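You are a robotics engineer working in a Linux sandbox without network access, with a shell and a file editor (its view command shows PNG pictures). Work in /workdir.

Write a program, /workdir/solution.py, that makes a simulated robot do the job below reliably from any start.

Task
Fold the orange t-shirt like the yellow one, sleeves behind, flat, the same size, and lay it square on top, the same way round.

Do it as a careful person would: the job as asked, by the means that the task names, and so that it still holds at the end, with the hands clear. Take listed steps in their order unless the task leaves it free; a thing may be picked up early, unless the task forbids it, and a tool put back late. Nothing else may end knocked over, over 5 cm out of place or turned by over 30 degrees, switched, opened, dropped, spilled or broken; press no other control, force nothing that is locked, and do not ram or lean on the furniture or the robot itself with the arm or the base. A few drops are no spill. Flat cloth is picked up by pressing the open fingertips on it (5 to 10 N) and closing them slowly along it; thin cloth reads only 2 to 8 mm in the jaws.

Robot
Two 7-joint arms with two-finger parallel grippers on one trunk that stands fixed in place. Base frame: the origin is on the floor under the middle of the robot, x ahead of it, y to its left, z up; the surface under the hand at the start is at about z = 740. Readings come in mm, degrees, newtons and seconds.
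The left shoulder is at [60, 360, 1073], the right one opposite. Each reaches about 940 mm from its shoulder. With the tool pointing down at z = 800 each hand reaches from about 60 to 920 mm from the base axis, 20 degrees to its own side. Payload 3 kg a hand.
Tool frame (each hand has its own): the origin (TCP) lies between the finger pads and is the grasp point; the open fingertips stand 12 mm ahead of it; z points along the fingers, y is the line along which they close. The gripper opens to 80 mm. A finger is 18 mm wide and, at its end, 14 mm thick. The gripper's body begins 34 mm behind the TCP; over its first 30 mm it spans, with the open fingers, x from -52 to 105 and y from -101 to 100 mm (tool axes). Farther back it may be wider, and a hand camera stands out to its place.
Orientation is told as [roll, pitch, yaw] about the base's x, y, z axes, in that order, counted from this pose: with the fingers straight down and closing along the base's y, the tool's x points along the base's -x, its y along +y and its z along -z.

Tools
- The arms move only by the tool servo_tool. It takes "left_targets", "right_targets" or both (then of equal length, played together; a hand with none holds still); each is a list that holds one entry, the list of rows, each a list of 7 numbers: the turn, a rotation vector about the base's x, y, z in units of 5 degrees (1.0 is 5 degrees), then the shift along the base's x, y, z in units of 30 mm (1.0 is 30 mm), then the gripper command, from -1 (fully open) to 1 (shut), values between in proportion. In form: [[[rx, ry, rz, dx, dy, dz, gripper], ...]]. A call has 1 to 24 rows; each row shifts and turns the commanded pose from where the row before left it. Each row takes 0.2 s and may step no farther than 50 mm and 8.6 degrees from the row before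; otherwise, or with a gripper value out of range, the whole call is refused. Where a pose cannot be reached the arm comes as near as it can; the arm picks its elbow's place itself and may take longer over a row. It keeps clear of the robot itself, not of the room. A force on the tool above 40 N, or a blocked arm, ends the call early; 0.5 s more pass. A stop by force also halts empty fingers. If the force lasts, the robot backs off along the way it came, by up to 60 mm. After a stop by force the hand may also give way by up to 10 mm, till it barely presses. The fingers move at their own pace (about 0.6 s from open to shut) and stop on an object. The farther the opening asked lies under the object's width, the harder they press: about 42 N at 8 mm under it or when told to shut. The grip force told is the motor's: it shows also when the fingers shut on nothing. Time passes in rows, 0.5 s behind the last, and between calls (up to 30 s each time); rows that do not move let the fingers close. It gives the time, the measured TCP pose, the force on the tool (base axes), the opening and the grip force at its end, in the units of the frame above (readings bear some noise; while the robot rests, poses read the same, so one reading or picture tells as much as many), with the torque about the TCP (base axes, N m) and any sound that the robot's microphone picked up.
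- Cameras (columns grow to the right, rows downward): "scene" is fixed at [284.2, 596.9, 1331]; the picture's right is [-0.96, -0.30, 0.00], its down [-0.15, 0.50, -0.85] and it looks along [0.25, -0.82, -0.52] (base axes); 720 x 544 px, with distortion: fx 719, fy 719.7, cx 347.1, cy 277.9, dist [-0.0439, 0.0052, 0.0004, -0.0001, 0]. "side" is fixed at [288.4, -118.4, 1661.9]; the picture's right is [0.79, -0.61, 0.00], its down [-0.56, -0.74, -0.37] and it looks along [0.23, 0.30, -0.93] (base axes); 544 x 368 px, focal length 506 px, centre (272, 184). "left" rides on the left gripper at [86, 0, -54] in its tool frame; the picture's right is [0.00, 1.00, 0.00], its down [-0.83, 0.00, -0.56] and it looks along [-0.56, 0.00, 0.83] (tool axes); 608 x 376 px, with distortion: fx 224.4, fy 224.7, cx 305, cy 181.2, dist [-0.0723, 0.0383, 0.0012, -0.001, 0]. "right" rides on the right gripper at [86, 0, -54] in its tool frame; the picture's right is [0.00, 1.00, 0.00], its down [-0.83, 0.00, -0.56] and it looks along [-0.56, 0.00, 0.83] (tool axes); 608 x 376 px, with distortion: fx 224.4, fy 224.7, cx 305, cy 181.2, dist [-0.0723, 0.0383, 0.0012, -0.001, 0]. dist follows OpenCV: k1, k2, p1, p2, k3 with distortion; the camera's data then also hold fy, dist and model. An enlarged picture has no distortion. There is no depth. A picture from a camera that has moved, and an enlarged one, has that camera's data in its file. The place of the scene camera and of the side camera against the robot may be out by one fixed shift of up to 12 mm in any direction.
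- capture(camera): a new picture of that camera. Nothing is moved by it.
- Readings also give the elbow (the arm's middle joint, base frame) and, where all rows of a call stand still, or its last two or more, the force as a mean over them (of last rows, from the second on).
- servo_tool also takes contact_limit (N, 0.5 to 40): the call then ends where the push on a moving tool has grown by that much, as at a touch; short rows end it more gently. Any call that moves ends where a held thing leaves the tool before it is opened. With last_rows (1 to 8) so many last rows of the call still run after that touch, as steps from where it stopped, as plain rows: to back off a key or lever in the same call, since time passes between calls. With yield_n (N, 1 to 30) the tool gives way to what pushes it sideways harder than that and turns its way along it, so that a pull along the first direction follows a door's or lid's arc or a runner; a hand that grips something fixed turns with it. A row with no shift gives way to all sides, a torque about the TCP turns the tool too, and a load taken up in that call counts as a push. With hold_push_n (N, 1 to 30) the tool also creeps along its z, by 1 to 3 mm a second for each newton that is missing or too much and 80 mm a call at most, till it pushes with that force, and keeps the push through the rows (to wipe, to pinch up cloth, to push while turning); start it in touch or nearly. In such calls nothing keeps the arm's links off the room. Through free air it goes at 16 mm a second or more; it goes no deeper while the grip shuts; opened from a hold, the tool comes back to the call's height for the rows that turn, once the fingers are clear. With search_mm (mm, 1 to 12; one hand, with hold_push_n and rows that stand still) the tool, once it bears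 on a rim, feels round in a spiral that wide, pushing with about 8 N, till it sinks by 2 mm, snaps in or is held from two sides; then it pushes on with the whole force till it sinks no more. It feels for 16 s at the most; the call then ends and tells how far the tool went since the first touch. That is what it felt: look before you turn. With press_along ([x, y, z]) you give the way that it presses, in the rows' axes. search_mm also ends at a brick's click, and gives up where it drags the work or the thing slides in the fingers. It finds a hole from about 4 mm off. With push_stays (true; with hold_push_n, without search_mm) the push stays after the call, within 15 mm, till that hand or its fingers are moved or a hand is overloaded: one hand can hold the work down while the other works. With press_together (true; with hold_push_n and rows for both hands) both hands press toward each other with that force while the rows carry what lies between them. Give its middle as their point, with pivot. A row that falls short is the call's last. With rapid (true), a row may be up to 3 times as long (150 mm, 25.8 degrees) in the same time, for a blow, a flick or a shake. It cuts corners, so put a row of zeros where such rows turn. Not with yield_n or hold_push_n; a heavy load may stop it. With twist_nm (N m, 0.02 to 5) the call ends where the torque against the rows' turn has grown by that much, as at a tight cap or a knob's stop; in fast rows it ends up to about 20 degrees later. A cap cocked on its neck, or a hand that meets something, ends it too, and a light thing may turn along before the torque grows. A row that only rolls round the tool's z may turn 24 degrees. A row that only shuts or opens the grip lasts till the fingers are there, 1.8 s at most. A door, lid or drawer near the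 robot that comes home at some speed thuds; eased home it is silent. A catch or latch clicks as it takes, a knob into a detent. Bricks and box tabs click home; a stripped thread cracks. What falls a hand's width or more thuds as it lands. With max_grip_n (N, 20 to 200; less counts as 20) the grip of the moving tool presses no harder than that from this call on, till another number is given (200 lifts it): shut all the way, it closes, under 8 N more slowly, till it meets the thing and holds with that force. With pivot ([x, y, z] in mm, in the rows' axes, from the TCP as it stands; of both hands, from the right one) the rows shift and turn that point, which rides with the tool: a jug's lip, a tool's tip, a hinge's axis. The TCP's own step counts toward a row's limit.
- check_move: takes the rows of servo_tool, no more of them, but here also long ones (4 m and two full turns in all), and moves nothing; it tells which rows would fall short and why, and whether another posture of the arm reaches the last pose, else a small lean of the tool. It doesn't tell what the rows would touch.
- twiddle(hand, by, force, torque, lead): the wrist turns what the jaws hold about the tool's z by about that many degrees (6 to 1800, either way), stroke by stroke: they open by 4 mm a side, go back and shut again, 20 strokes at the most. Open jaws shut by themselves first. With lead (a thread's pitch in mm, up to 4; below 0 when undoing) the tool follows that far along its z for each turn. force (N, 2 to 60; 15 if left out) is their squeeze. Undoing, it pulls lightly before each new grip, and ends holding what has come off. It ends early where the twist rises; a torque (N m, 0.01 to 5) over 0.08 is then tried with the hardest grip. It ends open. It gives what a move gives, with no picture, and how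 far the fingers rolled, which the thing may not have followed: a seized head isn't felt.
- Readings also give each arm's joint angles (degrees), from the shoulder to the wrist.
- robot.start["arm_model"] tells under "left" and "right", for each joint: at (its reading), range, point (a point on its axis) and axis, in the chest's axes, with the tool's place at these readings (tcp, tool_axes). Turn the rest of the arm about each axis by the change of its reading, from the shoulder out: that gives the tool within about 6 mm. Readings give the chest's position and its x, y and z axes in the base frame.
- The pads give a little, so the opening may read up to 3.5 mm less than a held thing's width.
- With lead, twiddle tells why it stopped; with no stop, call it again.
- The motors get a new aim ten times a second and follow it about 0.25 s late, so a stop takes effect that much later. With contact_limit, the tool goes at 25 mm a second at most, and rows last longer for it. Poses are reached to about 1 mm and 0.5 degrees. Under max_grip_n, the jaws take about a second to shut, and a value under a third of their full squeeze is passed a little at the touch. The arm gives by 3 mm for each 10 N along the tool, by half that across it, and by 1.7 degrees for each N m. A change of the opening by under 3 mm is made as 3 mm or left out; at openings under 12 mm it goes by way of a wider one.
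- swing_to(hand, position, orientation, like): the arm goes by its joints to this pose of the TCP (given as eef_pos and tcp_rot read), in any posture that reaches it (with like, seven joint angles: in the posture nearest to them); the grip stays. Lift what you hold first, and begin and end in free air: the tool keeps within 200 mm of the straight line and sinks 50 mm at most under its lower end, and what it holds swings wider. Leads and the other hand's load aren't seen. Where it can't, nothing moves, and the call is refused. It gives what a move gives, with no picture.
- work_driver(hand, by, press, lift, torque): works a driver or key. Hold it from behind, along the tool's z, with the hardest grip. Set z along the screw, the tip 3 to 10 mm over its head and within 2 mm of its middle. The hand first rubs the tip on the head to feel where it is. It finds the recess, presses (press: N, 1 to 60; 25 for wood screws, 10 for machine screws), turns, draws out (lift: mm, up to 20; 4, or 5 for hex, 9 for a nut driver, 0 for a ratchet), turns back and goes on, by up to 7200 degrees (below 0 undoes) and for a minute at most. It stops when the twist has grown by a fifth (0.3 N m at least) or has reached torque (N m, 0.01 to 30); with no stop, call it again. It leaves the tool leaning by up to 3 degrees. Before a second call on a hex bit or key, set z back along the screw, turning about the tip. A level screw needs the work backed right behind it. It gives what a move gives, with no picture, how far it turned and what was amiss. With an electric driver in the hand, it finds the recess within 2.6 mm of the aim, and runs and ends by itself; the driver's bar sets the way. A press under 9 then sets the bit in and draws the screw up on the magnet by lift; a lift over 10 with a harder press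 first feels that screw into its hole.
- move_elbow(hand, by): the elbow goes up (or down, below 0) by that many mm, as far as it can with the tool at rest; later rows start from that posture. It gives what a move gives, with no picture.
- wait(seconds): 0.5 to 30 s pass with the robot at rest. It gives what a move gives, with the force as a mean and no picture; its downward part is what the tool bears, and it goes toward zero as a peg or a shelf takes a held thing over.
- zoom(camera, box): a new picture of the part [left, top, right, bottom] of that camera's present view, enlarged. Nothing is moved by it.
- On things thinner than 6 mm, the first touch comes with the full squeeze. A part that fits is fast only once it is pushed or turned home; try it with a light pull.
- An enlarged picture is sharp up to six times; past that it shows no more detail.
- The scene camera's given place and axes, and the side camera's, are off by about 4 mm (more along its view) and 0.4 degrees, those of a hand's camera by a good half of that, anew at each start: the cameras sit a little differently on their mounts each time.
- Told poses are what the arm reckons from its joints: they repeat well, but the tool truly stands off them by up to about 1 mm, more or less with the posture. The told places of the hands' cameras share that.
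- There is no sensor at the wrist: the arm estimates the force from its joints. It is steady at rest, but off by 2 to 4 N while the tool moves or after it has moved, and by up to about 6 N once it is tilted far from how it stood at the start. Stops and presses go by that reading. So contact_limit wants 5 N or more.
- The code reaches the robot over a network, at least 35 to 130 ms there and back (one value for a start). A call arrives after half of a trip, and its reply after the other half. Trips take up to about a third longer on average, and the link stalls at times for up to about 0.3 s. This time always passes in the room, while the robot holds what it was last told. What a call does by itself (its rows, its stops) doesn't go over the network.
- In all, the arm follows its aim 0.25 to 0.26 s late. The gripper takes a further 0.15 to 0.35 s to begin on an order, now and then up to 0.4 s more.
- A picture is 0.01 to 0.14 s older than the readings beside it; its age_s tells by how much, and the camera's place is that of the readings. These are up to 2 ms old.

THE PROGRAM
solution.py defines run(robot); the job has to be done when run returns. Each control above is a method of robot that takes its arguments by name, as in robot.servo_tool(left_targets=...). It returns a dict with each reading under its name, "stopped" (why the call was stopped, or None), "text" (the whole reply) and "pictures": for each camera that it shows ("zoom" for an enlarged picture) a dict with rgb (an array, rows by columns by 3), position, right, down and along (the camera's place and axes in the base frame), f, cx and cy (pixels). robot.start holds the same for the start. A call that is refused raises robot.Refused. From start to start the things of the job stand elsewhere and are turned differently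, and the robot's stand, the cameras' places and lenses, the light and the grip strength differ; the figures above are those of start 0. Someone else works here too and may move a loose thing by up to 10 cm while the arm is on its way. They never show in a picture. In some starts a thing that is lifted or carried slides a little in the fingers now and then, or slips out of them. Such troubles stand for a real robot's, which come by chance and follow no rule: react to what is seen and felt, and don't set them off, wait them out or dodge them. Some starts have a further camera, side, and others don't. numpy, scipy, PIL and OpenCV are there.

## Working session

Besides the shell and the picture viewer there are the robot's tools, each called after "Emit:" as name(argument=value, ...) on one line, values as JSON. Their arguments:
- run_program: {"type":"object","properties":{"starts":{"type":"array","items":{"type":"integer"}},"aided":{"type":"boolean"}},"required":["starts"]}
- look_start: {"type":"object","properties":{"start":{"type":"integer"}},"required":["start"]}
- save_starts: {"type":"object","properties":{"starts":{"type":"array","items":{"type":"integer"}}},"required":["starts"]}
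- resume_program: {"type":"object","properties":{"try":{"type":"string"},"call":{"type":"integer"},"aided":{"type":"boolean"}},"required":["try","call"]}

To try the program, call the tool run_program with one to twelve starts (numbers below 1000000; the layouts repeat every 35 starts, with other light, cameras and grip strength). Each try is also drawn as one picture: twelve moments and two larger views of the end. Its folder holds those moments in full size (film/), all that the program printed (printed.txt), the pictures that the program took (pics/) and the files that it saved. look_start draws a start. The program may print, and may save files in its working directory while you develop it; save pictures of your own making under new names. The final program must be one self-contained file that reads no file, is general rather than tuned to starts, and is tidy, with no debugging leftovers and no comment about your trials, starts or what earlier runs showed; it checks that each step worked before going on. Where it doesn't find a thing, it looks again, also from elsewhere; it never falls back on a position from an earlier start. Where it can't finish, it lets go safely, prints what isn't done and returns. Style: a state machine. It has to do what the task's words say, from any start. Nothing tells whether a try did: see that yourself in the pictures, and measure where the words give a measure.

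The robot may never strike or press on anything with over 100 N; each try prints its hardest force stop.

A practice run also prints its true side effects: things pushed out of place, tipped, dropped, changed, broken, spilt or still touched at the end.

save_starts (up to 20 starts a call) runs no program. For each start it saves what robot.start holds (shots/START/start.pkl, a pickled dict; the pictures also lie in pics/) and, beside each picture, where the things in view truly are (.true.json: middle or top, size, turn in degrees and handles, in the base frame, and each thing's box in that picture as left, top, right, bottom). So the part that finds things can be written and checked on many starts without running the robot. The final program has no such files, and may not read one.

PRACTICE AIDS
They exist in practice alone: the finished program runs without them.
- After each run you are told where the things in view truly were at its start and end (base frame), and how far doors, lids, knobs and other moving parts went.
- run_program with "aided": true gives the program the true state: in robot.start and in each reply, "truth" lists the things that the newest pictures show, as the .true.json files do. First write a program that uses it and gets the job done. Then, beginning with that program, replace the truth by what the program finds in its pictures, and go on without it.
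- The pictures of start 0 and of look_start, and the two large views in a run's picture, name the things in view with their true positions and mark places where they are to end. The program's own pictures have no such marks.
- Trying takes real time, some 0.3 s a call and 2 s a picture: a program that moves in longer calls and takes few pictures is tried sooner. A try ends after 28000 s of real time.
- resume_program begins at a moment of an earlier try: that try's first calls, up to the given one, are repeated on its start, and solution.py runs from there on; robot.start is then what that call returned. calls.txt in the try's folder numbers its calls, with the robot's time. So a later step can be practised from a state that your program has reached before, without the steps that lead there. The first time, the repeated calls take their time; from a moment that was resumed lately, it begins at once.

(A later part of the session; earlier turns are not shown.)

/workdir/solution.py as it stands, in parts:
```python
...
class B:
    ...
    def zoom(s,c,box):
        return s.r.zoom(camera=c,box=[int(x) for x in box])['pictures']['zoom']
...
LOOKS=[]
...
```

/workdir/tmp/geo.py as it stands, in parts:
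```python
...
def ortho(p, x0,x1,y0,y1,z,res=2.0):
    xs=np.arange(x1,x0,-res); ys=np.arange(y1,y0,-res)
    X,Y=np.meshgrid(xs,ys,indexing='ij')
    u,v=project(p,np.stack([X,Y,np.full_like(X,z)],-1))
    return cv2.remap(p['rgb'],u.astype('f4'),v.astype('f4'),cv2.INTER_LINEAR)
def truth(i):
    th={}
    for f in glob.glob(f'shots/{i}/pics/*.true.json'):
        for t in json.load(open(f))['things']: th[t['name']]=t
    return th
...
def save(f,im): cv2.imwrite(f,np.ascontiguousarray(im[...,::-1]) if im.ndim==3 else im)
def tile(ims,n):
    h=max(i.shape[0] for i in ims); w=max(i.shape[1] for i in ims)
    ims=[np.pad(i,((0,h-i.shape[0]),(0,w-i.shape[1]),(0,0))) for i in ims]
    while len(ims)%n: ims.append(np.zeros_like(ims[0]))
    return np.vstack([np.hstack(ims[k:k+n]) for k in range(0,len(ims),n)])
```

View /workdir/tmp/a.png

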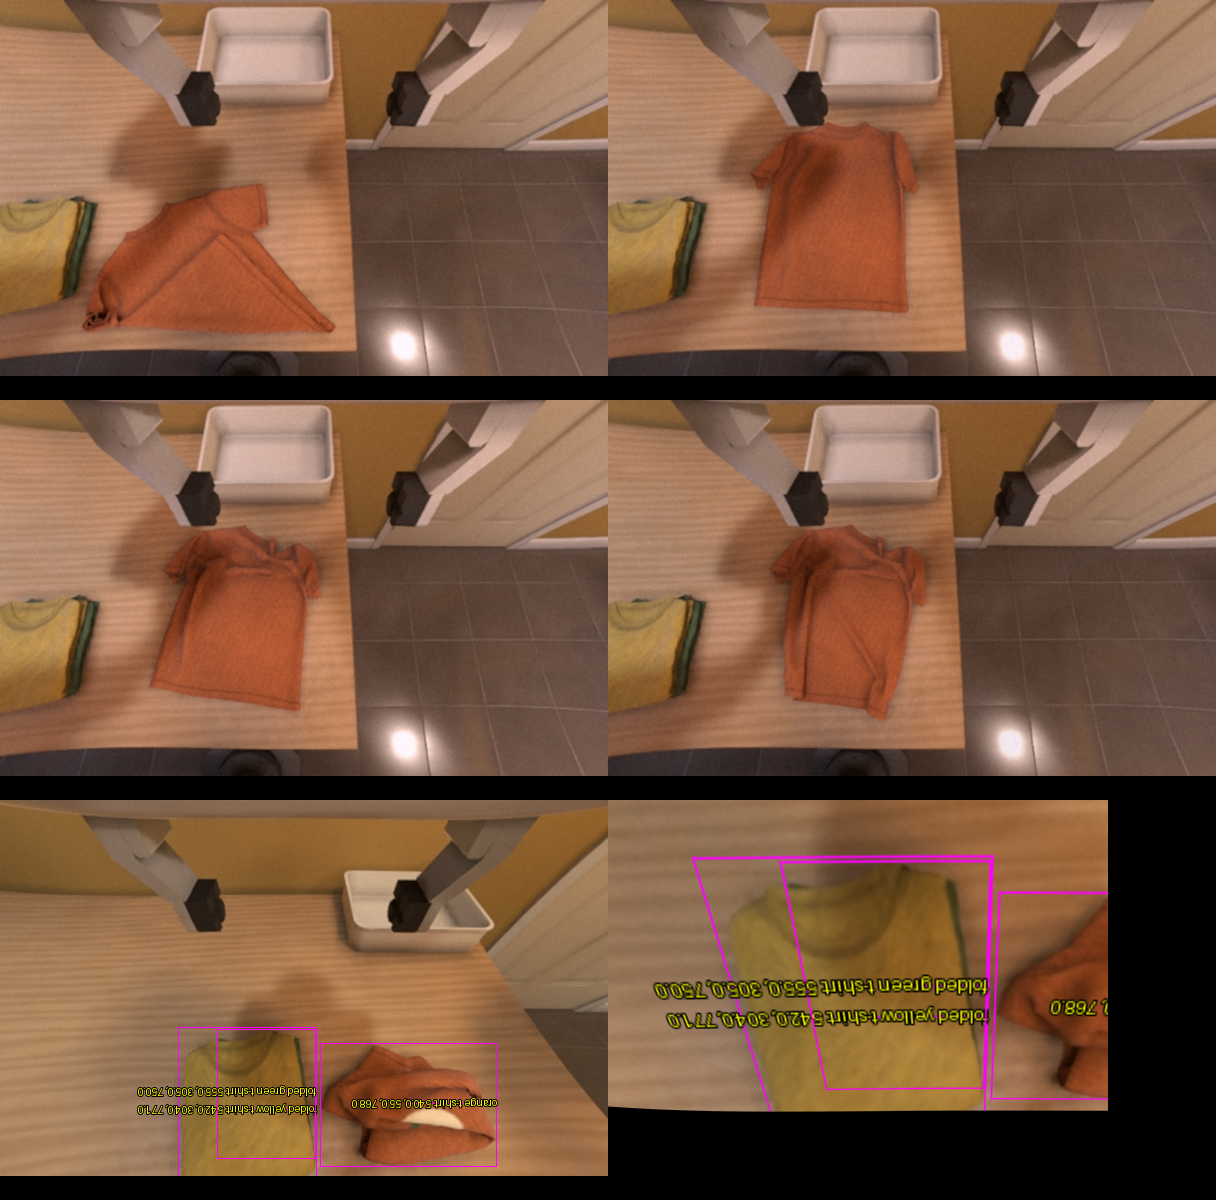

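```bash
cd /workdir; python3 - <<'E'
import sys; sys.path.insert(0,'tmp')
from geo import *
for i in range(35):
    t=truth(i); b=[v for k,v in t.items() if 'basket' in k]; y=t.get('folded yellow t-shirt'); o=t.get('orange t-shirt')
    bc=b[0]['centre'] if b else None
    print(i,'corner',None if not bc else (int(bc[0]-675),int(bc[1]-195)),'pile',y and (y['centre'][:2],y['yaw']+90),'heap',o and o['centre'][:2],[k for k in t if 'shirt' not in k and 'basket' not in k])
s=pickle.load(open('shots/0/start.pkl','rb'))
print(s.keys()); print(json.dumps(s['arm_model'])[:1800])
E
```

```text
0 corner None pile ([542.0, 304.0], 12.0) heap [540.0, 55.0] []
1 corner None pile ([506.0, 313.0], 1.0) heap [597.0, -95.0] []
2 corner None pile ([566.0, 64.0], -10.0) heap [580.0, -239.0] []
3 corner None pile ([627.0, 254.0], -20.0) heap [596.0, -68.0] []
4 corner None pile ([559.0, 317.0], 8.0) heap [546.0, -100.0] []
5 corner None pile ([467.0, 397.0], 0.0) heap [394.0, 129.0] []
6 corner None pile ([413.0, 202.0], -5.0) heap [427.0, -176.0] []
7 corner None pile ([591.0, 344.0], -7.0) heap [533.0, 44.0] []
8 corner None pile ([429.0, 457.0], 1.0) heap [485.0, 56.0] []
9 corner (220, -200) pile ([457.0, 344.0], 27.0) heap [369.0, 9.0] []
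10 corner None pile ([495.0, 309.0], -26.0) heap [412.0, 0.0] []
11 corner None pile ([494.0, 291.0], 11.0) heap [506.0, -15.0] []
12 corner None pile ([436.0, 252.0], -8.0) heap [504.0, -36.0] []
13 corner None pile ([380.0, 409.0], 14.0) heap [434.0, 33.0] []
14 corner None pile ([560.0, 478.0], 9.0) heap [516.0, 67.0] []
15 corner None pile ([579.0, 356.0], 3.0) heap [606.0, -55.0] []
16 corner None pile ([462.0, 142.0], 22.0) heap [464.0, -148.0] []
17 corner None pile ([529.0, 401.0], -24.0) heap [533.0, 48.0] []
18 corner None pile ([587.0, 268.0], 11.0) heap [513.0, -74.0] []
19 corner None pile ([483.0, 243.0], 8.0) heap [537.0, -61.0] []
20 corner None pile ([650.0, 381.0], -16.0) heap [641.0, 45.0] []
21 corner None pile ([405.0, 326.0], 28.0) heap [362.0, 26.0] []
22 corner (220, -250) pile ([429.0, 325.0], -14.0) heap [463.0, -43.0] []
23 corner (202, -584) pile ([819.0, 236.0], -36.0) heap [611.0, 26.0] []
24 corner None pile ([402.0, 370.0], 8.0) heap [447.0, -75.0] []
25 corner None pile ([543.0, 346.0], 22.0) heap [523.0, 18.0] []
26 corner None pile ([735.0, 319.0], -17.0) heap [681.0, -41.0] []
27 corner None pile ([497.0, 427.0], 31.0) heap [470.0, -13.0] []
28 corner None pile ([725.0, 339.0], 32.0) heap [659.0, -3.0] []
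29 corner None pile ([525.0, 438.0], -9.0) heap [555.0, 33.0] []
30 corner None pile ([543.0, 230.0], 18.0) heap [589.0, -85.0] []
31 corner None pile ([413.0, 328.0], -7.0) heap [386.0, -110.0] []
32 corner None pile ([596.0, 259.0], 7.0) heap [460.0, -66.0] []
33 corner None pile ([429.0, 294.0], 21.0) heap [370.0, -81.0] []
34 corner None pile ([484.0, 343.0], 8.0) heap [507.0, 65.0] []
dict_keys(['stopped', 'text', 't', 'left_eef_pos', 'left_tcp_rot', 'left_ft_force', 'left_moment', 'left_width', 'left_gripper_force', 'left_joint angles', 'left_elbow', 'right_eef_pos', 'right_tcp_rot', 'right_ft_force', 'right_moment', 'right_width', 'right_gripper_force', 'right_joint angles', 'right_elbow', 'chest position', 'chest axes', 'pictures', 'arm_model'])
{"left": {"at": [10.22, -2.71, 5.32, 121.14, 0.29, 61.54, 15.41], "range": [[-164.0, 164.0], [-99.0, 99.0], [-164.0, 164.0], [6.0, 174.0], [-164.0, 164.0], [-33.0, 179.0], [-209.0, 119.0]], "point": [[60.0, 360.0, 0.0], [60.0, 360.0, 0.0], [45.3, 362.7, 315.6], [124.7, 340.6, 319.5], [488.0, 240.1, 209.2], [488.0, 240.1, 209.2], [572.9, 216.7, 102.3]], "axis": [[0.0, 0.0, -1.0], [0.1774, 0.9841, 0.0], [0.0466, -0.0084, -0.9989], [0.2678, 0.9635, 0.0044], [-0.8478, 0.2335, 0.4761], [0.2655, 0.9641, 0.0], [-0.0005, 0.0002, 1.0]], "slides": [false, false, false, false, false, false, false], "tcp": [572.9, 216.7, 2.3], "tool_axes": [[-1.0, -0.0001, -0.0005], [-0.0001, 1.0, -0.0002], [0.0005, -0.0002, -1.0]]}, "right": {"at": [7.09, 4.62, 4.68, 123.75, -0.49, 51.66, 12.01], "range": [[-164.0, 164.0], [-99.0, 99.0], [-164.0, 164.0], [6.0, 174.0], [-164.0, 164.0], [-33.0, 179.0], [-209.0, 119.0]], "point": [[60.0, -360.0, 0.0], [60.0, -360.0, 0.0], [85.2, -356.9, 315.0], [165.7, -340.1, 308.4], [510.4, -267.1, 134.8], [510.4, -267.1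, 134.8], [596.5, -248.8, 27.8]], "axis": [[0.0, 0.0, 1.0], [-0.1234, 0.9924, 0.0], [0.0799, 0.0099, 0.9968], [-0.2038, 0.979, 0.0066], [0.7669, 0.1638, -0.6205], [-0.209, 0.9779, -0.0001], [-0.0002, -0.0002, -1.0]], "slides": [false, false, false, false, false, false, false], "tcp": [596.5, -248.8, -72.2], "tool_axes": [[-1.0, -0.001, 0.0002], [-0.001, 1.0, -0.0002], [-0.0002, -0.0002, -1.0]]}}
```

```bash
cd /workdir; cat tmp/c1.py; grep -n "down\]\|pinched\]" -A2 runs/008_start249/log.txt | grep -v own | cut -c1-130 | tail -42
```

```text
import sys; sys.path.insert(0,'tmp')
from geo import *
ims=[]
def feats(rgb):
    f=np.log(cv2.GaussianBlur(rgb.astype('f4'),(0,0),1.0)+4)
    return f[...,0]-f[...,1], f[...,2]-f[...,1], f[...,1]
fs=[f'shots/{i}/pics/000_{c}.png' for i,c in [(29,'side'),(1,'left'),(19,'right'),(20,'right'),(10,'left'),(32,'right'),(7,'left'),(23,'right')]]+['runs/005_start0/pics/019_left.png','runs/005_start2/pics/019_left.png','runs/006_start249/pics/010_left.png','runs/006_start39/pics/010_left.png']
for f in fs:
    rgb=loadpic(f)['rgb']; a,b,l=feats(rgb)
    H=np.histogram2d(b.ravel(),a.ravel(),bins=(188,188),range=((-1.6,.4),(-.5,1.5)))[0]
    H=cv2.applyColorMap(np.uint8(np.clip(np.log1p(H)*35,0,255)),cv2.COLORMAP_INFERNO)[::-1,:,::-1]
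    r=cv2.resize(rgb,(304,188),interpolation=cv2.INTER_AREA)
    g=cv2.resize(cv2.applyColorMap(np.uint8(np.clip((a+.6*b+.5)*220,0,255)),cv2.COLORMAP_TURBO)[...,::-1],(304,188),interpolation=cv2.INTER_AREA)
    ims.append(np.hstack([r,g,H]))
save('tmp/a.png',tile(ims,2))
--
46-    left [744.9, 34.2, 755.5] [-0.1, -0.2, 70.2] F[-3.3, 4.4, 8.0] w44.1 gf0.1 
47-    right [549.4, -405.5, 949.9] [0.2, 0.0, 0.0] F[-0.7, 1.0, -0.6] w80.0 gf0.0
--
49:[pinched] t=61.5 real=665 stop= 
50-    left [745.4, 33.9, 755.6] [-0.3, 0.1, 70.1] F[-1.6, 2.6, 10.0] w4.0 gf11.3 
51-    right [549.5, -405.5, 949.9] [0.2, 0.0, 0.0] F[-0.6, 1.0, -0.6] w80.0 gf0.1
--
58-    left [550.2, 254.8, 950.1] [0.2, -0.1, -0.2] F[-0.9, 0.7, -0.1] w29.8 gf0.0 
59-    right [788.4, -160.5, 755.5] [-0.1, -0.2, 80.2] F[-1.6, -2.5, 7.6] w44.1 gf0.1
--
61:[pinched] t=75.8 real=762 stop= 
62-    left [550.3, 254.8, 950.1] [0.2, -0.1, -0.2] F[-1.0, 0.7, 0.0] w29.8 gf0.2 
63-    right [789.3, -160.0, 755.3] [-0.3, -0.1, 80.4] F[-1.1, 0.0, 7.5] w4.4 gf11.1
--
74-    left [498.8, 48.1, 754.9] [-0.3, -0.3, -0.1] F[-1.4, 3.9, 9.2] w43.9 gf0.0 
75-    right [549.1, -405.6, 950.6] [0.1, 0.3, 0.0] F[1.7, 0.3, -1.3] w79.6 gf0.1
--
77:[pinched] t=87.9 real=805 stop= 
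78-    left [500.0, 46.9, 754.9] [-0.4, -0.4, -0.4] F[-1.4, 0.3, 11.7] w3.4 gf37.0 
79-    right [549.0, -405.6, 950.6] [0.1, 0.3, 0.0] F[1.8, 0.6, -0.9] w79.6 gf0.1
--
86-    left [549.4, 254.5, 949.3] [0.1, 0.0, -0.3] F[-1.8, 0.3, 0.9] w30.4 gf0.0 
87-    right [443.6, -199.2, 754.7] [0.6, 0.1, -0.1] F[0.1, -3.0, 8.1] w44.1 gf0.1
--
89:[pinched] t=98.0 real=846 stop= 
90-    left [549.5, 254.5, 949.3] [0.1, 0.0, -0.3] F[-1.7, 0.1, 0.9] w30.4 gf0.1 
91-    right [444.4, -198.3, 754.7] [0.6, -0.2, 0.0] F[0.6, 0.9, 10.2] w3.8 gf36.7
--
102-    left [475.8, -85.0, 755.0] [0.3, -0.1, -90.0] F[-0.6, 2.2, 7.3] w49.8 gf0.2 
103-    right [548.6, -405.2, 950.5] [0.2, 0.1, 0.1] F[-1.4, 0.6, -0.9] w79.8 gf0.1
--
105:[pinched] t=114.3 real=909 stop= 
106-    left [476.3, -84.6, 755.1] [0.4, -0.4, -90.4] F[2.2, 0.2, 6.9] w4.4 gf12.0 
107-    right [548.6, -405.2, 950.4] [0.2, 0.1, 0.1] F[-1.4, 0.7, -0.8] w79.8 gf0.2
--
117-    left [681.9, -80.9, 787.2] [-0.1, 0.2, 91.1] F[1.3, 0.2, -0.4] w69.9 gf0.1 
118-    right [549.9, -405.0, 949.8] [0.2, 0.1, 0.1] F[0.5, 0.9, -2.8] w79.8 gf0.0
--
120:[pinched] t=128.6 real=967 stop= 
121-    left [681.9, -81.0, 787.0] [-0.1, 0.2, 91.1] F[1.3, 0.2, -0.4] w0.0 gf28.8 
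122-    right [550.0, -404.9, 949.8] [0.2, 0.1, 0.1] F[0.5, 0.9, -2.8] w79.8 gf0.1
```

```bash
cd /workdir; python3 - <<'E'
import sys; sys.path.insert(0,'tmp')
from geo import *
ims=[]
for s in (109,249,389):
    L=pickle.load(open(f'runs/008_start{s}/looks.pkl','rb'))
    for tag,ps,T in L:
        if tag=='F1':
            o=ortho(ps[1],400,900,-320,160,746,0.8).copy()
            for c in T['own_corners']+[T['neck']]:
                cv2.circle(o,(int((160-c[1])/.8),int((900-c[0])/.8)),4,(0,255,255),1)
            ims.append(o)
save('tmp/a.png',tile(ims,3))
E
```

```text
(no output)
```

View /workdir/tmp/a.png

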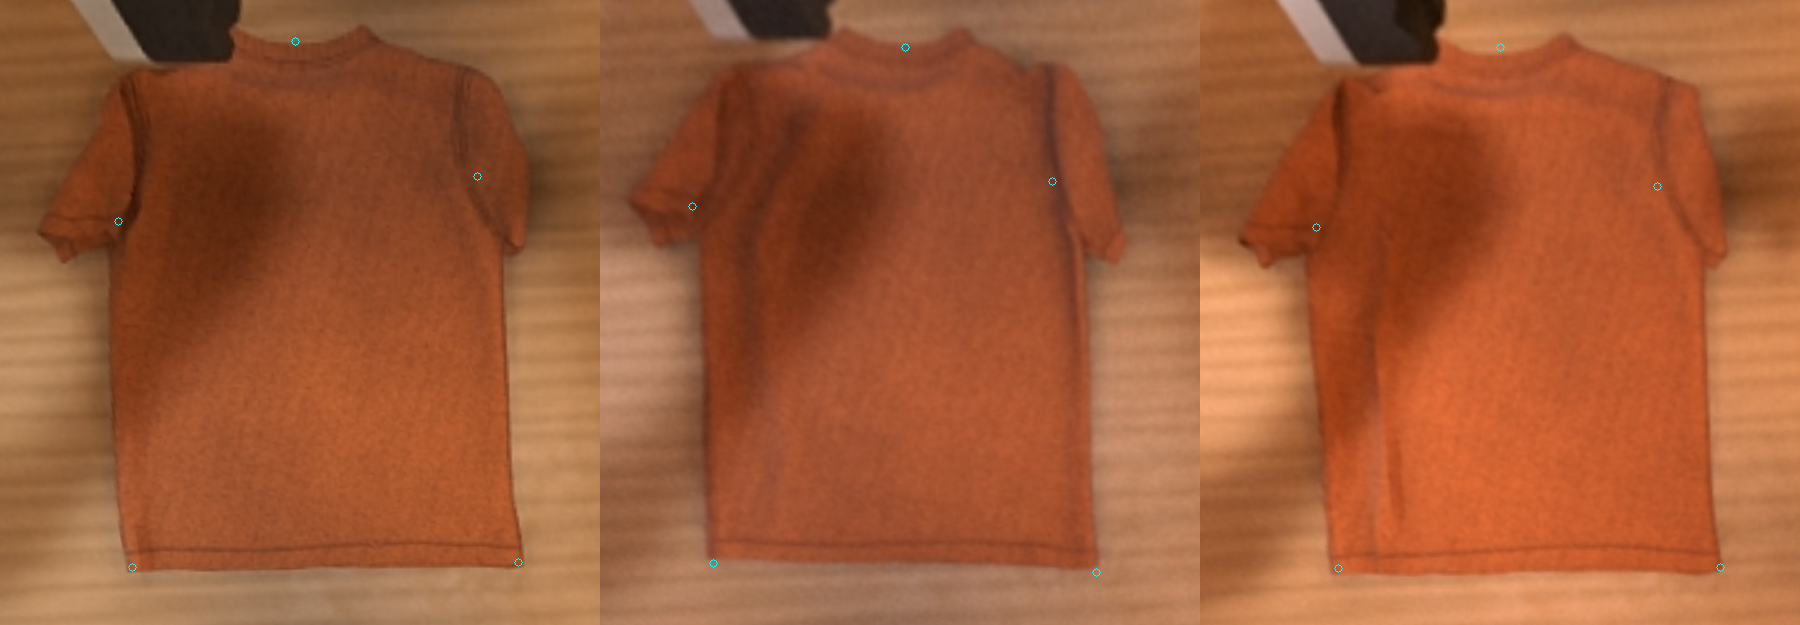

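```bash
cd /workdir; cat > tmp/lib2.py <<'E'
import time, json, pickle, os, re
import numpy as np, cv2
from scipy.spatial.transform import Rotation as Rot
HANDS=('left','right'); SIDE={'left':1,'right':-1}; OTHER={'left':'right','right':'left'}
LOG=open('log.txt','w'); LOOKS=[]
def P(*a): print(*a,file=LOG,flush=True)
def rot(r=0,p=0,y=0): return Rot.from_euler('xyz',[r,p,y],degrees=True)
def V(*a): return np.array(a,float)
def unit(v): v=np.array(v,float); return v/np.linalg.norm(v)
def gcmd(w): return float(np.clip(1-w/40,-1,1))
def yaw_of(v,near):
    y=np.degrees(np.arctan2(v[1],v[0]))-90
    return y+180*np.round((near-y)/180)
def fit_rigid(src,dst):
    src=np.array(src,float); dst=np.array(dst,float); a=src.mean(0); b=dst.mean(0)
    U,_,Vt=np.linalg.svd((dst-b).T@(src-a)); M=U@Vt
    return M,b-M@a
def stretch(h,p,R):
    z=R.apply([0,0,-1]); d=np.array(p)-207*z-V(60,360*SIDE[h],1073); a=d@z
    return np.hypot(a,np.linalg.norm(d-a*z)-88)
def lean(h,p,R,hinge=False,lim=698):
    if stretch(h,p,R)<=lim: return R
    ax=unit(np.cross(R.apply([0,0,-1]),np.array(p)-V(60,360*SIDE[h],1073)))
    if hinge: y=R.apply([0,1,0]); ax=y*np.sign(y@ax)
    for a in range(2,52,2):
        Q=Rot.from_rotvec(ax*a,degrees=True)*R
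        if stretch(h,p,Q)<=lim: break
    return Q
def project(p, X):
    d=np.asarray(X,float)-np.asarray(p['position'])
    x=d@np.asarray(p['right']); y=d@np.asarray(p['down']); z=d@np.asarray(p['along'])
    ok=z>1; z=np.where(ok,z,1); x=x/z; y=y/z; r2=x*x+y*y
    if p.get('dist') is not None:
        k1,k2,p1,p2,k3=p['dist']; s=1+k1*r2+k2*r2*r2+k3*r2**3
        x,y=x*s+2*p1*x*y+p2*(r2+2*x*x), y*s+p1*(r2+2*y*y)+2*p2*x*y
    return np.where(ok&(r2<4),p['f']*x+p['cx'],-1e4),p.get('fy',p['f'])*y+p['cy']
def orange(p):
    f=np.log(cv2.GaussianBlur(p['rgb'].astype('f4'),(0,0),0.8)+4); g=f[...,0]-f[...,1]+.6*(f[...,2]-f[...,1])
    return g-np.median(g)
def cloth_points(p,c,z=746,r=340,res=2):
    X,Y=np.meshgrid(np.arange(c[0]-r,c[0]+r,res),np.arange(c[1]-r,c[1]+r,res),indexing='ij')
    u,v=project(p,np.stack([X,Y,np.full(X.shape,z)],-1))
    g=cv2.remap(orange(p),u.astype('f4'),v.astype('f4'),cv2.INTER_LINEAR)
    m=cv2.morphologyEx((g>.15).astype('u1'),cv2.MORPH_OPEN,np.ones((3,3)))
    n,l,st,_=cv2.connectedComponentsWithStats(m); m=l==1+np.argmax(st[1:,4])
    return np.c_[X[m],Y[m]]
class B:
    def __init__(s,robot):
        s.r=robot; s.last=robot.start; s.t0=time.time(); s.T=None
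        s.g={h:(gcmd(robot.start[h+'_width']) if robot.start[h+'_width']>20 else 1.0) for h in HANDS}
        s.p={}; s.R={}; s.N={}
        for h in HANDS: s.sync(h)
        s.note(robot.start)
    def note(s,r):
        for t in r.get('truth',[]) or []:
            if 'orange' in t['name']: s.T=t
            if 'yellow' in t['name']: s.Y=t
    def sync(s,h): s.p[h]=s.pos(h); s.N[h]=s.R[h]=rot(*s.last[h+'_tcp_rot'])
    def pos(s,h): return np.array(s.last[h+'_eef_pos'],float)
    def log(s,tag='',hands=HANDS):
        l=s.last
        P(f"[{tag}] t={l['t']}",*[f"{h[0]} {np.round(l[h+'_eef_pos']).astype(int).tolist()} {np.round(l[h+'_tcp_rot']).astype(int).tolist()} Fz{l[h+'_ft_force'][2]} w{l[h+'_width']}" for h in hands])
    def go(s,*ways,**kw):
        hands=[h for h in HANDS if any(h in w for w in ways)]
        rows={h:[] for h in hands}
        for w in ways:
            n=w.get('n',1); d={}
            for h in hands:
                p,R,g=(list(w.get(h,()))+[None]*3)[:3]
                if p is None and R is None: p,R=s.p[h],s.R[h]
                else:
                    p=s.p[h] if p is None else np.array(p,float)
                    if R is not None: s.N[h]=R
                    R=lean(h,p,s.N[h])
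                g=s.g[h] if g is None else g
                dp=p-s.p[h]; dr=(R*s.R[h].inv()).as_rotvec(degrees=True)
                d[h]=(dp,dr,s.g[h],g); s.p[h]=p; s.R[h]=R; s.g[h]=g
                n=max(n,int(np.ceil(np.linalg.norm(dp)/w.get('step',48))),int(np.ceil(np.linalg.norm(dr)/w.get('astep',8.4))))
            for h,(dp,dr,g0,g1) in d.items():
                rows[h]+=[[*map(float,dr/n/5),*map(float,dp/n/30),float(g0+(g1-g0)*(k+1)/n if w.get('slow') else g1)] for k in range(n)]
        N=len(rows[hands[0]])
        for k in range(0,N,24):
            s.last=s.r.servo_tool(**{h+'_targets':[v[k:k+24]] for h,v in rows.items()},**kw)
            s.note(s.last)
            if s.last['stopped'] or 'short' in s.last['text']:
                P('!!',[l[:200] for l in s.last['text'].split('\n') if not re.match(r'(t:|left_|right_|chest|left j|right j)',l)])
                for h in hands: s.sync(h)
                return False
        if 'hold_push_n' in kw:
            for h in hands: s.sync(h)
        return True
    def cap(s,c):
        r=s.r.capture(camera=c); s.note(r)
        return r['pictures'][c]
    def own(s): return np.array(s.T['own_corners'],float)
    def pinch(s,tg,w=44,top=744,F=9,shift=None,snap=False):
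        """tg: hand -> (xy of the fingertips' middle, R)"""
        at={}
        for h,(p,R) in tg.items():
            R=lean(h,V(*p,top+12),R,hinge=True,lim=690); z=R.apply([0,0,-1]); x=R.apply([1,0,0])
            at[h]=(V(*p,top)-z*12+V(0,0,9*abs(x[2])),R)
        s.go({h:(p+V(0,0,70),R,gcmd(w)) for h,(p,R) in at.items()},{h:(p+V(0,0,14),) for h,(p,R) in at.items()},{**{h:(p-V(0,0,4),) for h,(p,R) in at.items()},'n':2})
        for _ in range(4):
            f={h:s.last[h+'_ft_force'][2] for h in at}
            if all(F-3<v<F+6 for v in f.values()): break
            s.go({h:(s.p[h]-V(0,0,np.clip((F-f[h])*.55,-6,5)),) for h in at})
        s.log('down',at)
        if shift is None: s.go({h:(None,None,1) for h in at})
        else: s.go({**{h:(None,None,1) for h in at}} if False else {**{h:(s.p[h]+V(0,0,.01),None,1) for h in at}},{**{h:(s.p[h]+V(*shift[h],0),) for h in at},'n':2},{**{h:() for h in at},'n':3})
        s.log('pinched',at)
        if snap:
            for h in at: s.cap(h)
    def park(s,h): return ([470,440*SIDE[h],1000],rot(),-1)
    def look(s,c,tag,h='right',up=()):
        ways=[{k:(s.p[k]+V(0,0,70),) for k in up}] if up else []
        s.go(*ways,{h:([c[0]+15,c[1],1150],rot(0,16,0),-1),OTHER[h]:s.park(OTHER[h])})
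        p=s.cap(h); P('look',tag,'t',s.last['t'],'real',int(time.time()-s.t0),'own',s.own().astype(int).tolist(),'neck',s.T['neck'],'top',s.T['top_z'])
        LOOKS.append((tag,[p],s.T)); pickle.dump(LOOKS,open('looks.pkl','wb'))
        return cloth_points(p,c)

def spread(b,su,near=370,yc=-75):
    T=b.T; OPEN=gcmd(36)
    c=np.array(T['centre']); q=np.array(T['corners']); 
    p=q[np.argmax(q[:,0])]; g=p[:2]+unit((c-p)[:2])*20
    b.go(dict(right=([520,-400,1050],rot(0,-30,45))))
    b.pinch(dict(left=(g,rot())),50,745)
    b.go(dict(left=([*g,900],)),dict(left=([520,40,1390],rot(0,0,-90)),right=([520,-240,1010],rot(0,-50,90))),dict(left=(),n=5)); b.cap('right'); b.log('lift')
    R=rot(0,-70,90); z=R.apply([0,0,-1])
    t=b.own()[0]+V(0,0,18)
    b.go(dict(right=(t-z*110,R))); b.cap('right')
    t=b.own()[0]+V(0,0,18)
    b.go(dict(right=(t+z*5,R),step=30),dict(right=(None,None,1))); b.log('gripped')
    RL,RR=rot(0,0,-90),rot(0,0,90)
    def two(x,z,w,**kw): return dict(left=([x,yc+w/2,z],RL),right=([x,yc-w/2,z],RR),**kw)
    rel=dict(left=(None,None,OPEN),right=(None,None,OPEN))
    b.go(two(700,1130,380),two(780,1070,445))
    b.go(two(430,768,440),rel); b.look([560,yc],'D',up=HANDS)
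    o=b.own(); M,t=fit_rigid([(160,430),(247,105),(0,18)],[o[0,:2],o[3,:2],b.T['neck'][:2]])
    a=np.degrees(np.arctan2(-M[1,1],-M[0,1])); dd=(su-52)*0.47+27
    b.pinch(dict(left=(t+M@V(-su,dd),rot(0,0,-90+a)),right=(t+M@V(su,dd),rot(0,0,90+a))))
    b.go(dict(left=(b.p['left']+V(0,0,150),),right=(b.p['right']+V(0,0,150),)),two(near-20,1190,2*su+4),dict(left=(),n=2))
    b.go(two(near-10,1140,2*su+4),two(near+455-dd,768,2*su+4),rel)
    return b.look([near+250,yc],'F1',up=HANDS)
E
cat > tmp/x9.py <<'E'
VAR=[(105,'SH','tip',0,1,4),(130,'SH','tip',0,2,4),(105,'HS','tip',0,1,2),(130,'HS','tip',1,2,2),(105,'SH','arm',1,1,4),(130,'SH','arm',0,2,4),
     (105,'HS','arm',0,1,4),(130,'HS','ax',0,1,4),(105,'SH','ax',1,2,2),(130,'SH','ax',0,1,4),(150,'SH','tip',0,1,4),(150,'HS','tip',0,2,4)]
def run(robot):
    b=B(robot)
    var=int(re.search(r'start(\d+)',os.getcwd()).group(1))//35%12
    su,order,sm,still,nh,E=VAR[var]; P(var,VAR[var])
    pts=spread(b,su); C=[620,-75]
    o=b.own(); nk=V(*b.T['neck'][:2]); hm=(o[0,:2]+o[1,:2])/2; d=unit(hm-nk); u=V(d[1],-d[0]); top=nk-d*18
    def W(q): return top+u*q[0]+d*q[1]
    def UD(p): return np.stack([(p[...,:2]-top)@u,(p[...,:2]-top)@d],-1)
    def fold(h,g,cd,e,w=44,k=.8):
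        cw=u*cd[0]+d*cd[1]
        b.go({OTHER[h]:b.park(OTHER[h]),h:([*W(g),900],rot(0,0,yaw_of(cw,0)),gcmd(w))})
        b.pinch({h:(W(g),rot(0,0,yaw_of(cw,0)))},w,shift={h:-cw*w*.4} if still else None,snap=True)
        g=UD(b.p[h]); r=np.linalg.norm(e-g)/2
        b.go(*[{h:([*W(g+(e-g)*(1-np.cos(np.radians(ph)))/2),757+k*r*np.sin(np.radians(ph))+14*ph/180],),'step':30} for ph in (45,90,135,180)],{h:(None,None,gcmd(26))},{h:([*W(e+unit(e-g)*22),776],)},{h:([*W(e+unit(e-g)*25),850],)})
    def sleeve(s,pts):
        q=UD(pts); q=q[q[:,1]<225]; h='left' if s>0 else 'right'
        tip=q[np.argmax(q@V(s,.35))]; P('tip',tip)
        if sm=='arm':
            eu=min(175,np.max(s*q[abs(q[:,1]-125)<4,0])); g=V(s*(eu-22),125); fold(h,g,V(s,0),V(s*(184-eu+44),128))
        elif sm=='tip':
            g=tip+V(-s*17,-14); L=np.linalg.norm(g-V(s*132,38))-20; fold(h,g,V(s,0),V(s*52,38)+unit(V(-s*1,.85))*L)
        else:
            ax=unit(tip-V(s*118,45)); g=tip-ax*24; L=np.linalg.norm(g-V(s*132,38))-20; fold(h,g,V(s*abs(ax[0]),ax[1]),V(s*52,38)+unit(V(-s*1,.85))*L)
    def hem(s,pts):
        c=UD(b.own()[1 if s>0 else 0]); h='left' if s>0 else 'right'; P('corner',c)
        fold(h,c+V(-s*14,-16),V(s,0),V(s*42,412),w=40)
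    for k in order:
        f=sleeve if k=='S' else hem
        f(1,pts); f(-1,pts); pts=b.look(C,'side1' if k==order[0] else 'side2')
    q=UD(pts); hd=np.max(q[abs(q[:,0])<10,1]); cd=np.min(q[abs(q[:,0])<10,1]); P('hem d',hd,'neck d',cd)
    if nh==1: items={'left':(0,rot(0,0,yaw_of(d,-90)))}; b.go(dict(right=b.park('right')))
    else:
        items={h:(SIDE[h]*58,rot(0,0,yaw_of(d,-90*SIDE[h]))*rot(0,-28,0)) for h in HANDS}
        b.go({h:([*W(V(SIDE[h]*120,hd)),900],v[1]) for h,v in items.items()})
    b.pinch({h:(W(V(v[0],hd-22)),v[1]) for h,v in items.items()},48,744 if nh==1 else 748,snap=True)
    pull=100; g=hd-22+pull; e=cd+8+44+pull; r=(g-e)/2
    ways=[{h:([*W(V(v[0],g)),770],) for h,v in items.items()}]
    ways+=[{**{h:([*W(V(v[0],g+(e-g)*(1-np.cos(np.radians(ph)))/2)),765+.85*r*np.sin(np.radians(ph))+14*ph/180],) for h,v in items.items()},'step':40} for ph in (30,60,90,120,150,180)]
    b.go(*ways,{h:(None,None,gcmd(30)) for h in items},{h:([*W(V(v[0],e-25)),788],) for h,v in items.items()})
    b.go({h:([*W(V(v[0]*2,e-25)),880],) for h,v in items.items()})
    pts=b.look([520,-75],'packet'); q=UD(pts); m=q[abs(q[:,0])<10,1]; P('packet d',m.min(),m.max())
    b.go(dict(right=b.park('right'),left=([*W(V(0,m.mean())),950],rot(0,0,yaw_of(d,-90)))))
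    g=m.min()+26 if E==4 else m.max()-26
    Y=b.Y; ya=np.radians(Y['yaw']+90); pd=V(np.cos(ya),np.sin(ya),0); pc=V(*Y['centre'][:2],0)
    b.pinch(dict(left=(W(V(0,g)),rot(0,0,yaw_of(d,-90)))),70,760,F=12,snap=True)
    Rp=rot(0,0,np.degrees(ya)+90); sg=1 if E==4 else -1
    b.go(dict(left=([*W(V(0,g+sg*40)),870],)),dict(left=([*W(V(0,g+sg*150)),1000],)),dict(left=([520,120,1030],rot(0,0,0)),right=([480,-150,960],rot(0,-45,70))),dict(left=(pc-sg*pd*112+V(0,0,1020),Rp)),dict(left=(),n=4)); b.cap('right'); b.log('over')
    b.go(dict(left=(pc-sg*pd*112+V(0,0,975),),step=25),dict(left=(pc+sg*pd*75+V(0,0,820),),step=25),dict(left=(None,None,gcmd(50))),dict(left=(pc+sg*pd*110+V(0,0,835),)))
    b.look(pc[:2],'placed','left',up=['left']); b.r.zoom(camera='left',box=[170,20,440,220]); P(b.T)
E
cat tmp/lib2.py tmp/x9.py > solution.py; python3 -c "import ast;ast.parse(open('solution.py').read())"
```

```text
(no output)
```

Emit:
run_program(starts=[4,39,74,109,144,179,214,249,284,319,354,389], aided=true)

```text
start 4: the program ran to its end; ended at 160 s after 67 calls; force stops 0; side effects: none; picture: runs/009_start4/film.png
truly, at the start (base frame, mm): orange t-shirt middle [546.0, -100.0, 768.0], its own corners (two of the hem, then the upper outer ends) [[538.0, -57.0, 742.0], [543.0, -127.0, 741.0], [605.0, -62.0, 751.0], [557.0, -21.0, 741.0]], the middle of its top edge [566.0, -37.0, 754.0], 19% lying open; folded yellow t-shirt middle [559.0, 317.0, 771.0], turned -82.0 degrees; folded green t-shirt middle [572.0, 316.0, 750.0], turned -85.0 degrees
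truly, at the end (base frame, mm): orange t-shirt middle [571.0, -76.0, 767.0], its own corners (two of the hem, then the upper outer ends) [[545.0, -132.0, 818.0], [565.0, -12.0, 788.0], [544.0, -49.0, 750.0], [561.0, -70.0, 763.0]], the middle of its top edge [680.0, -115.0, 742.0], 20% lying open; folded yellow t-shirt middle [559.0, 317.0, 771.0], turned -82.0 degrees; folded green t-shirt middle [572.0, 316.0, 750.0], turned -85.0 degrees

start 39: the program ran to its end; ended at 150 s after 71 calls; force stops 0; side effects: none; picture: runs/009_start39/film.png
truly, at the start (base frame, mm): orange t-shirt middle [546.0, -100.0, 768.0], its own corners (two of the hem, then the upper outer ends) [[538.0, -57.0, 742.0], [543.0, -127.0, 741.0], [605.0, -62.0, 751.0], [557.0, -21.0, 741.0]], the middle of its top edge [566.0, -37.0, 754.0], 19% lying open; folded yellow t-shirt middle [559.0, 317.0, 771.0], turned -82.0 degrees; folded green t-shirt middle [572.0, 316.0, 750.0], turned -85.0 degrees
truly, at the end (base frame, mm): orange t-shirt middle [526.0, 225.0, 781.0], its own corners (two of the hem, then the upper outer ends) [[493.0, 372.0, 783.0], [643.0, 313.0, 815.0], [472.0, 148.0, 746.0], [541.0, 207.0, 788.0]], the middle of its top edge [566.0, 117.0, 742.0], 30% lying open; folded yellow t-shirt middle [559.0, 317.0, 771.0], turned -82.0 degrees; folded green t-shirt middle [572.0, 316.0, 750.0], turned -85.0 degrees

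start 74: the program ran to its end; ended at 148 s after 66 calls; force stops 0; side effects: none; picture: runs/009_start74/film.png
truly, at the start (base frame, mm): orange t-shirt middle [546.0, -100.0, 768.0], its own corners (two of the hem, then the upper outer ends) [[538.0, -57.0, 742.0], [543.0, -127.0, 741.0], [605.0, -62.0, 751.0], [557.0, -21.0, 741.0]], the middle of its top edge [566.0, -37.0, 754.0], 19% lying open; folded yellow t-shirt middle [559.0, 317.0, 771.0], turned -82.0 degrees; folded green t-shirt middle [572.0, 316.0, 750.0], turned -85.0 degrees
truly, at the end (base frame, mm): orange t-shirt middle [541.0, 313.0, 804.0], its own corners (two of the hem, then the upper outer ends) [[539.0, 365.0, 822.0], [564.0, 329.0, 784.0], [613.0, 313.0, 810.0], [584.0, 326.0, 789.0]], the middle of its top edge [645.0, 374.0, 791.0], 21% lying open; folded yellow t-shirt middle [559.0, 317.0, 771.0], turned -82.0 degrees; folded green t-shirt middle [572.0, 316.0, 750.0], turned -85.0 degrees

start 109: the program ran to its end; ended at 157 s after 73 calls; force stops 3, the hardest at 40 N; side effects: none; picture: runs/009_start109/film.png
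truly, at the start (base frame, mm): orange t-shirt middle [546.0, -100.0, 768.0], its own corners (two of the hem, then the upper outer ends) [[538.0, -57.0, 742.0], [543.0, -127.0, 741.0], [605.0, -62.0, 751.0], [557.0, -21.0, 741.0]], the middle of its top edge [566.0, -37.0, 754.0], 19% lying open; folded yellow t-shirt middle [559.0, 317.0, 771.0], turned -82.0 degrees; folded green t-shirt middle [572.0, 316.0, 750.0], turned -85.0 degrees
truly, at the end (base frame, mm): orange t-shirt middle [543.0, 330.0, 801.0], its own corners (two of the hem, then the upper outer ends) [[597.0, 366.0, 785.0], [581.0, 304.0, 790.0], [568.0, 393.0, 814.0], [554.0, 282.0, 804.0]], the middle of its top edge [670.0, 348.0, 785.0], 24% lying open; folded yellow t-shirt middle [559.0, 317.0, 771.0], turned -82.0 degrees; folded green t-shirt middle [572.0, 316.0, 750.0], turned -85.0 degrees

start 144: the program ran to its end; ended at 164 s after 71 calls; force stops 0; side effects: none; picture: runs/009_start144/film.png
truly, at the start (base frame, mm): orange t-shirt middle [546.0, -100.0, 768.0], its own corners (two of the hem, then the upper outer ends) [[538.0, -57.0, 742.0], [543.0, -127.0, 741.0], [605.0, -62.0, 751.0], [557.0, -21.0, 741.0]], the middle of its top edge [566.0, -37.0, 754.0], 19% lying open; folded yellow t-shirt middle [559.0, 317.0, 771.0], turned -82.0 degrees; folded green t-shirt middle [572.0, 316.0, 750.0], turned -85.0 degrees
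truly, at the end (base frame, mm): orange t-shirt middle [552.0, 311.0, 805.0], its own corners (two of the hem, then the upper outer ends) [[581.0, 289.0, 783.0], [644.0, 289.0, 811.0], [517.0, 283.0, 798.0], [497.0, 356.0, 807.0]], the middle of its top edge [602.0, 307.0, 796.0], 23% lying open; folded yellow t-shirt middle [559.0, 317.0, 771.0], turned -82.0 degrees; folded green t-shirt middle [572.0, 316.0, 750.0], turned -85.0 degrees

start 179: the program ran to its end; ended at 158 s after 70 calls; force stops 0; side effects: none; picture: runs/009_start179/film.png
truly, at the start (base frame, mm): orange t-shirt middle [546.0, -100.0, 768.0], its own corners (two of the hem, then the upper outer ends) [[538.0, -57.0, 742.0], [543.0, -127.0, 741.0], [605.0, -62.0, 751.0], [557.0, -21.0, 741.0]], the middle of its top edge [566.0, -37.0, 754.0], 19% lying open; folded yellow t-shirt middle [559.0, 317.0, 771.0], turned -82.0 degrees; folded green t-shirt middle [572.0, 316.0, 750.0], turned -85.0 degrees
truly, at the end (base frame, mm): orange t-shirt middle [541.0, 314.0, 808.0], its own corners (two of the hem, then the upper outer ends) [[482.0, 409.0, 809.0], [665.0, 321.0, 800.0], [514.0, 285.0, 815.0], [453.0, 398.0, 811.0]], the middle of its top edge [629.0, 305.0, 813.0], 22% lying open; folded yellow t-shirt middle [559.0, 317.0, 771.0], turned -82.0 degrees; folded green t-shirt middle [572.0, 316.0, 750.0], turned -85.0 degrees

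start 214: the program ran to its end; ended at 150 s after 68 calls; force stops 0; side effects: none; picture: runs/009_start214/film.png
truly, at the start (base frame, mm): orange t-shirt middle [546.0, -100.0, 768.0], its own corners (two of the hem, then the upper outer ends) [[538.0, -57.0, 742.0], [543.0, -127.0, 741.0], [605.0, -62.0, 751.0], [557.0, -21.0, 741.0]], the middle of its top edge [566.0, -37.0, 754.0], 19% lying open; folded yellow t-shirt middle [559.0, 317.0, 771.0], turned -82.0 degrees; folded green t-shirt middle [572.0, 316.0, 750.0], turned -85.0 degrees
truly, at the end (base frame, mm): orange t-shirt middle [533.0, 307.0, 805.0], its own corners (two of the hem, then the upper outer ends) [[551.0, 357.0, 783.0], [575.0, 301.0, 802.0], [454.0, 231.0, 796.0], [520.0, 374.0, 782.0]], the middle of its top edge [616.0, 311.0, 808.0], 24% lying open; folded yellow t-shirt middle [559.0, 317.0, 771.0], turned -82.0 degrees; folded green t-shirt middle [572.0, 316.0, 750.0], turned -85.0 degrees

start 249: the program ran to its end; ended at 156 s after 69 calls; force stops 1, the hardest at 40 N; side effects: none; picture: runs/009_start249/film.png
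truly, at the start (base frame, mm): orange t-shirt middle [546.0, -100.0, 768.0], its own corners (two of the hem, then the upper outer ends) [[538.0, -57.0, 742.0], [543.0, -127.0, 741.0], [605.0, -62.0, 751.0], [557.0, -21.0, 741.0]], the middle of its top edge [566.0, -37.0, 754.0], 19% lying open; folded yellow t-shirt middle [559.0, 317.0, 771.0], turned -82.0 degrees; folded green t-shirt middle [572.0, 316.0, 750.0], turned -85.0 degrees
truly, at the end (base frame, mm): orange t-shirt middle [534.0, 237.0, 783.0], its own corners (two of the hem, then the upper outer ends) [[639.0, 339.0, 810.0], [628.0, 313.0, 804.0], [487.0, 155.0, 764.0], [565.0, 190.0, 767.0]], the middle of its top edge [589.0, 129.0, 744.0], 25% lying open; folded yellow t-shirt middle [559.0, 317.0, 771.0], turned -82.0 degrees; folded green t-shirt middle [572.0, 316.0, 750.0], turned -85.0 degrees

start 284: the program ran to its end; ended at 154 s after 70 calls; force stops 0; side effects: none; picture: runs/009_start284/film.png
truly, at the start (base frame, mm): orange t-shirt middle [546.0, -100.0, 768.0], its own corners (two of the hem, then the upper outer ends) [[538.0, -57.0, 742.0], [543.0, -127.0, 741.0], [605.0, -62.0, 751.0], [557.0, -21.0, 741.0]], the middle of its top edge [566.0, -37.0, 754.0], 19% lying open; folded yellow t-shirt middle [559.0, 317.0, 771.0], turned -82.0 degrees; folded green t-shirt middle [572.0, 316.0, 750.0], turned -85.0 degrees
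truly, at the end (base frame, mm): orange t-shirt middle [587.0, 248.0, 787.0], its own corners (two of the hem, then the upper outer ends) [[652.0, 356.0, 813.0], [431.0, 305.0, 809.0], [602.0, 174.0, 783.0], [640.0, 210.0, 786.0]], the middle of its top edge [610.0, 119.0, 742.0], 27% lying open; folded yellow t-shirt middle [559.0, 317.0, 771.0], turned -82.0 degrees; folded green t-shirt middle [572.0, 316.0, 750.0], turned -85.0 degrees

start 319: the program ran to its end; ended at 150 s after 65 calls; force stops 0; side effects: none; picture: runs/009_start319/film.png
truly, at the start (base frame, mm): orange t-shirt middle [546.0, -100.0, 768.0], its own corners (two of the hem, then the upper outer ends) [[538.0, -57.0, 742.0], [543.0, -127.0, 741.0], [605.0, -62.0, 751.0], [557.0, -21.0, 741.0]], the middle of its top edge [566.0, -37.0, 754.0], 19% lying open; folded yellow t-shirt middle [559.0, 317.0, 771.0], turned -82.0 degrees; folded green t-shirt middle [572.0, 316.0, 750.0], turned -85.0 degrees
truly, at the end (base frame, mm): orange t-shirt middle [576.0, 310.0, 800.0], its own corners (two of the hem, then the upper outer ends) [[589.0, 267.0, 783.0], [704.0, 308.0, 786.0], [570.0, 299.0, 818.0], [575.0, 282.0, 802.0]], the middle of its top edge [640.0, 277.0, 815.0], 23% lying open; folded yellow t-shirt middle [559.0, 317.0, 771.0], turned -82.0 degrees; folded green t-shirt middle [572.0, 316.0, 750.0], turned -85.0 degrees

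start 354: the program ran to its end; ended at 154 s after 66 calls; force stops 0; side effects: none; picture: runs/009_start354/film.png
truly, at the start (base frame, mm): orange t-shirt middle [546.0, -100.0, 768.0], its own corners (two of the hem, then the upper outer ends) [[538.0, -57.0, 742.0], [543.0, -127.0, 741.0], [605.0, -62.0, 751.0], [557.0, -21.0, 741.0]], the middle of its top edge [566.0, -37.0, 754.0], 19% lying open; folded yellow t-shirt middle [559.0, 317.0, 771.0], turned -82.0 degrees; folded green t-shirt middle [572.0, 316.0, 750.0], turned -85.0 degrees
truly, at the end (base frame, mm): orange t-shirt middle [528.0, 239.0, 788.0], its own corners (two of the hem, then the upper outer ends) [[622.0, 295.0, 785.0], [548.0, 294.0, 853.0], [473.0, 175.0, 759.0], [537.0, 209.0, 774.0]], the middle of its top edge [562.0, 133.0, 742.0], 24% lying open; folded yellow t-shirt middle [559.0, 317.0, 771.0], turned -82.0 degrees; folded green t-shirt middle [572.0, 316.0, 750.0], turned -85.0 degrees

start 389: the program ran to its end; ended at 150 s after 71 calls; force stops 2, the hardest at 40 N; side effects: none; picture: runs/009_start389/film.png
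truly, at the start (base frame, mm): orange t-shirt middle [546.0, -100.0, 768.0], its own corners (two of the hem, then the upper outer ends) [[538.0, -57.0, 742.0], [543.0, -127.0, 741.0], [605.0, -62.0, 751.0], [557.0, -21.0, 741.0]], the middle of its top edge [566.0, -37.0, 754.0], 19% lying open; folded yellow t-shirt middle [559.0, 317.0, 771.0], turned -82.0 degrees; folded green t-shirt middle [572.0, 316.0, 750.0], turned -85.0 degrees
truly, at the end (base frame, mm): orange t-shirt middle [542.0, 328.0, 801.0], its own corners (two of the hem, then the upper outer ends) [[668.0, 349.0, 801.0], [561.0, 263.0, 783.0], [553.0, 396.0, 800.0], [570.0, 282.0, 787.0]], the middle of its top edge [651.0, 371.0, 792.0], 22% lying open; folded yellow t-shirt middle [559.0, 317.0, 771.0], turned -82.0 degrees; folded green t-shirt middle [572.0, 316.0, 750.0], turned -85.0 degrees
```

```bash
cd /workdir; cat > tmp/looks.py <<'E'
import sys; sys.path.insert(0,'/workdir/tmp')
from geo import *
run=sys.argv[1]; tags=sys.argv[2].split(','); n=int(sys.argv[3]); res=float(sys.argv[4]) if len(sys.argv)>4 else 2
box=eval(sys.argv[5]) if len(sys.argv)>5 else (370,880,-310,160)
only=eval(sys.argv[6]) if len(sys.argv)>6 else None
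ims=[]
for d in sorted(glob.glob(f'runs/{run}_start*'),key=lambda s:int(s.split('start')[1])):
    s=int(d.split('start')[1])
    if only and s//35%12 not in only: continue
    try: L=pickle.load(open(d+'/looks.pkl','rb'))
    except Exception: continue
    for tag,ps,T in L:
        if tag in tags:
            bx=box; z=748
            if tag.startswith('placed'): w=(box[1]-box[0])/2; h=(box[3]-box[2])/2; bx=(559-w,559+w,317-h,317+h); z=795
            o=ortho(ps[-1],*bx,z,res); o=np.uint8(np.clip(o*(135/np.median(o[...,0])),0,255)); cv2.putText(o,f'v{s//35%12} '+tag,(3,12),0,.45,(0,255,255)); ims.append(o)
save('tmp/a.png',tile(ims,n))
E
python3 tmp/looks.py 009 F1,side1,side2,packet,placed 10 2.4; grep -h '!!' runs/009*/log.txt | cut -c1-220
```

```text
!! ['stops so far: 1, the hardest at 40 N', 'stopped in row 1 (right hand): the force on the tool passed its limit at 40 N (the readings are from after the stop); the commanded pose is now the measured one']
!! ['stops so far: 2, the hardest at 40 N', 'stopped in row 1 (right hand): the force on the tool passed its limit at 40 N (the readings are from after the stop); the commanded pose is now the measured one']
!! ['stops so far: 3, the hardest at 40 N', 'stopped in row 1 (right hand): the force on the tool passed its limit at 40 N (the readings are from after the stop); the commanded pose is now the measured one']
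!! ['right hand out of reach, approached as far as the arm can: row 14 (row 14: joint 1, 2 at its end (1 is at the shoulder); short by 12.0 mm and 0.0 degrees)', 'stops so far: 3, the hardest at 40 N']
!! ['stops so far: 1, the hardest at 40 N', 'stopped in row 1 (right hand): the force on the tool passed its limit at 40 N (the readings are from after the stop); the commanded pose is now the measured one']
!! ['right hand out of reach, approached as far as the arm can: row 16 (row 16: joint 1, 2 at its end (1 is at the shoulder); short by 19.0 mm and 0.0 degrees)', 'stops so far: 1, the hardest at 40 N']
!! ['stopped in row 1 (right hand): the held thing left the tool; the commanded pose is now the measured one']
!! ['stops so far: 1, the hardest at 40 N', 'stopped in row 1 (left hand): the force on the tool passed its limit at 40 N (the readings are from after the stop); the commanded pose is now the measured one']
!! ['stops so far: 2, the hardest at 40 N', 'stopped in row 1 (left hand): the force on the tool passed its limit at 40 N (the readings are from after the stop); the commanded pose is now the measured one']
!! ['right hand out of reach, approached as far as the arm can: row 13 (row 13: joint 1, 2 at its end (1 is at the shoulder); short by 14.0 mm and 0.0 degrees)']
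```

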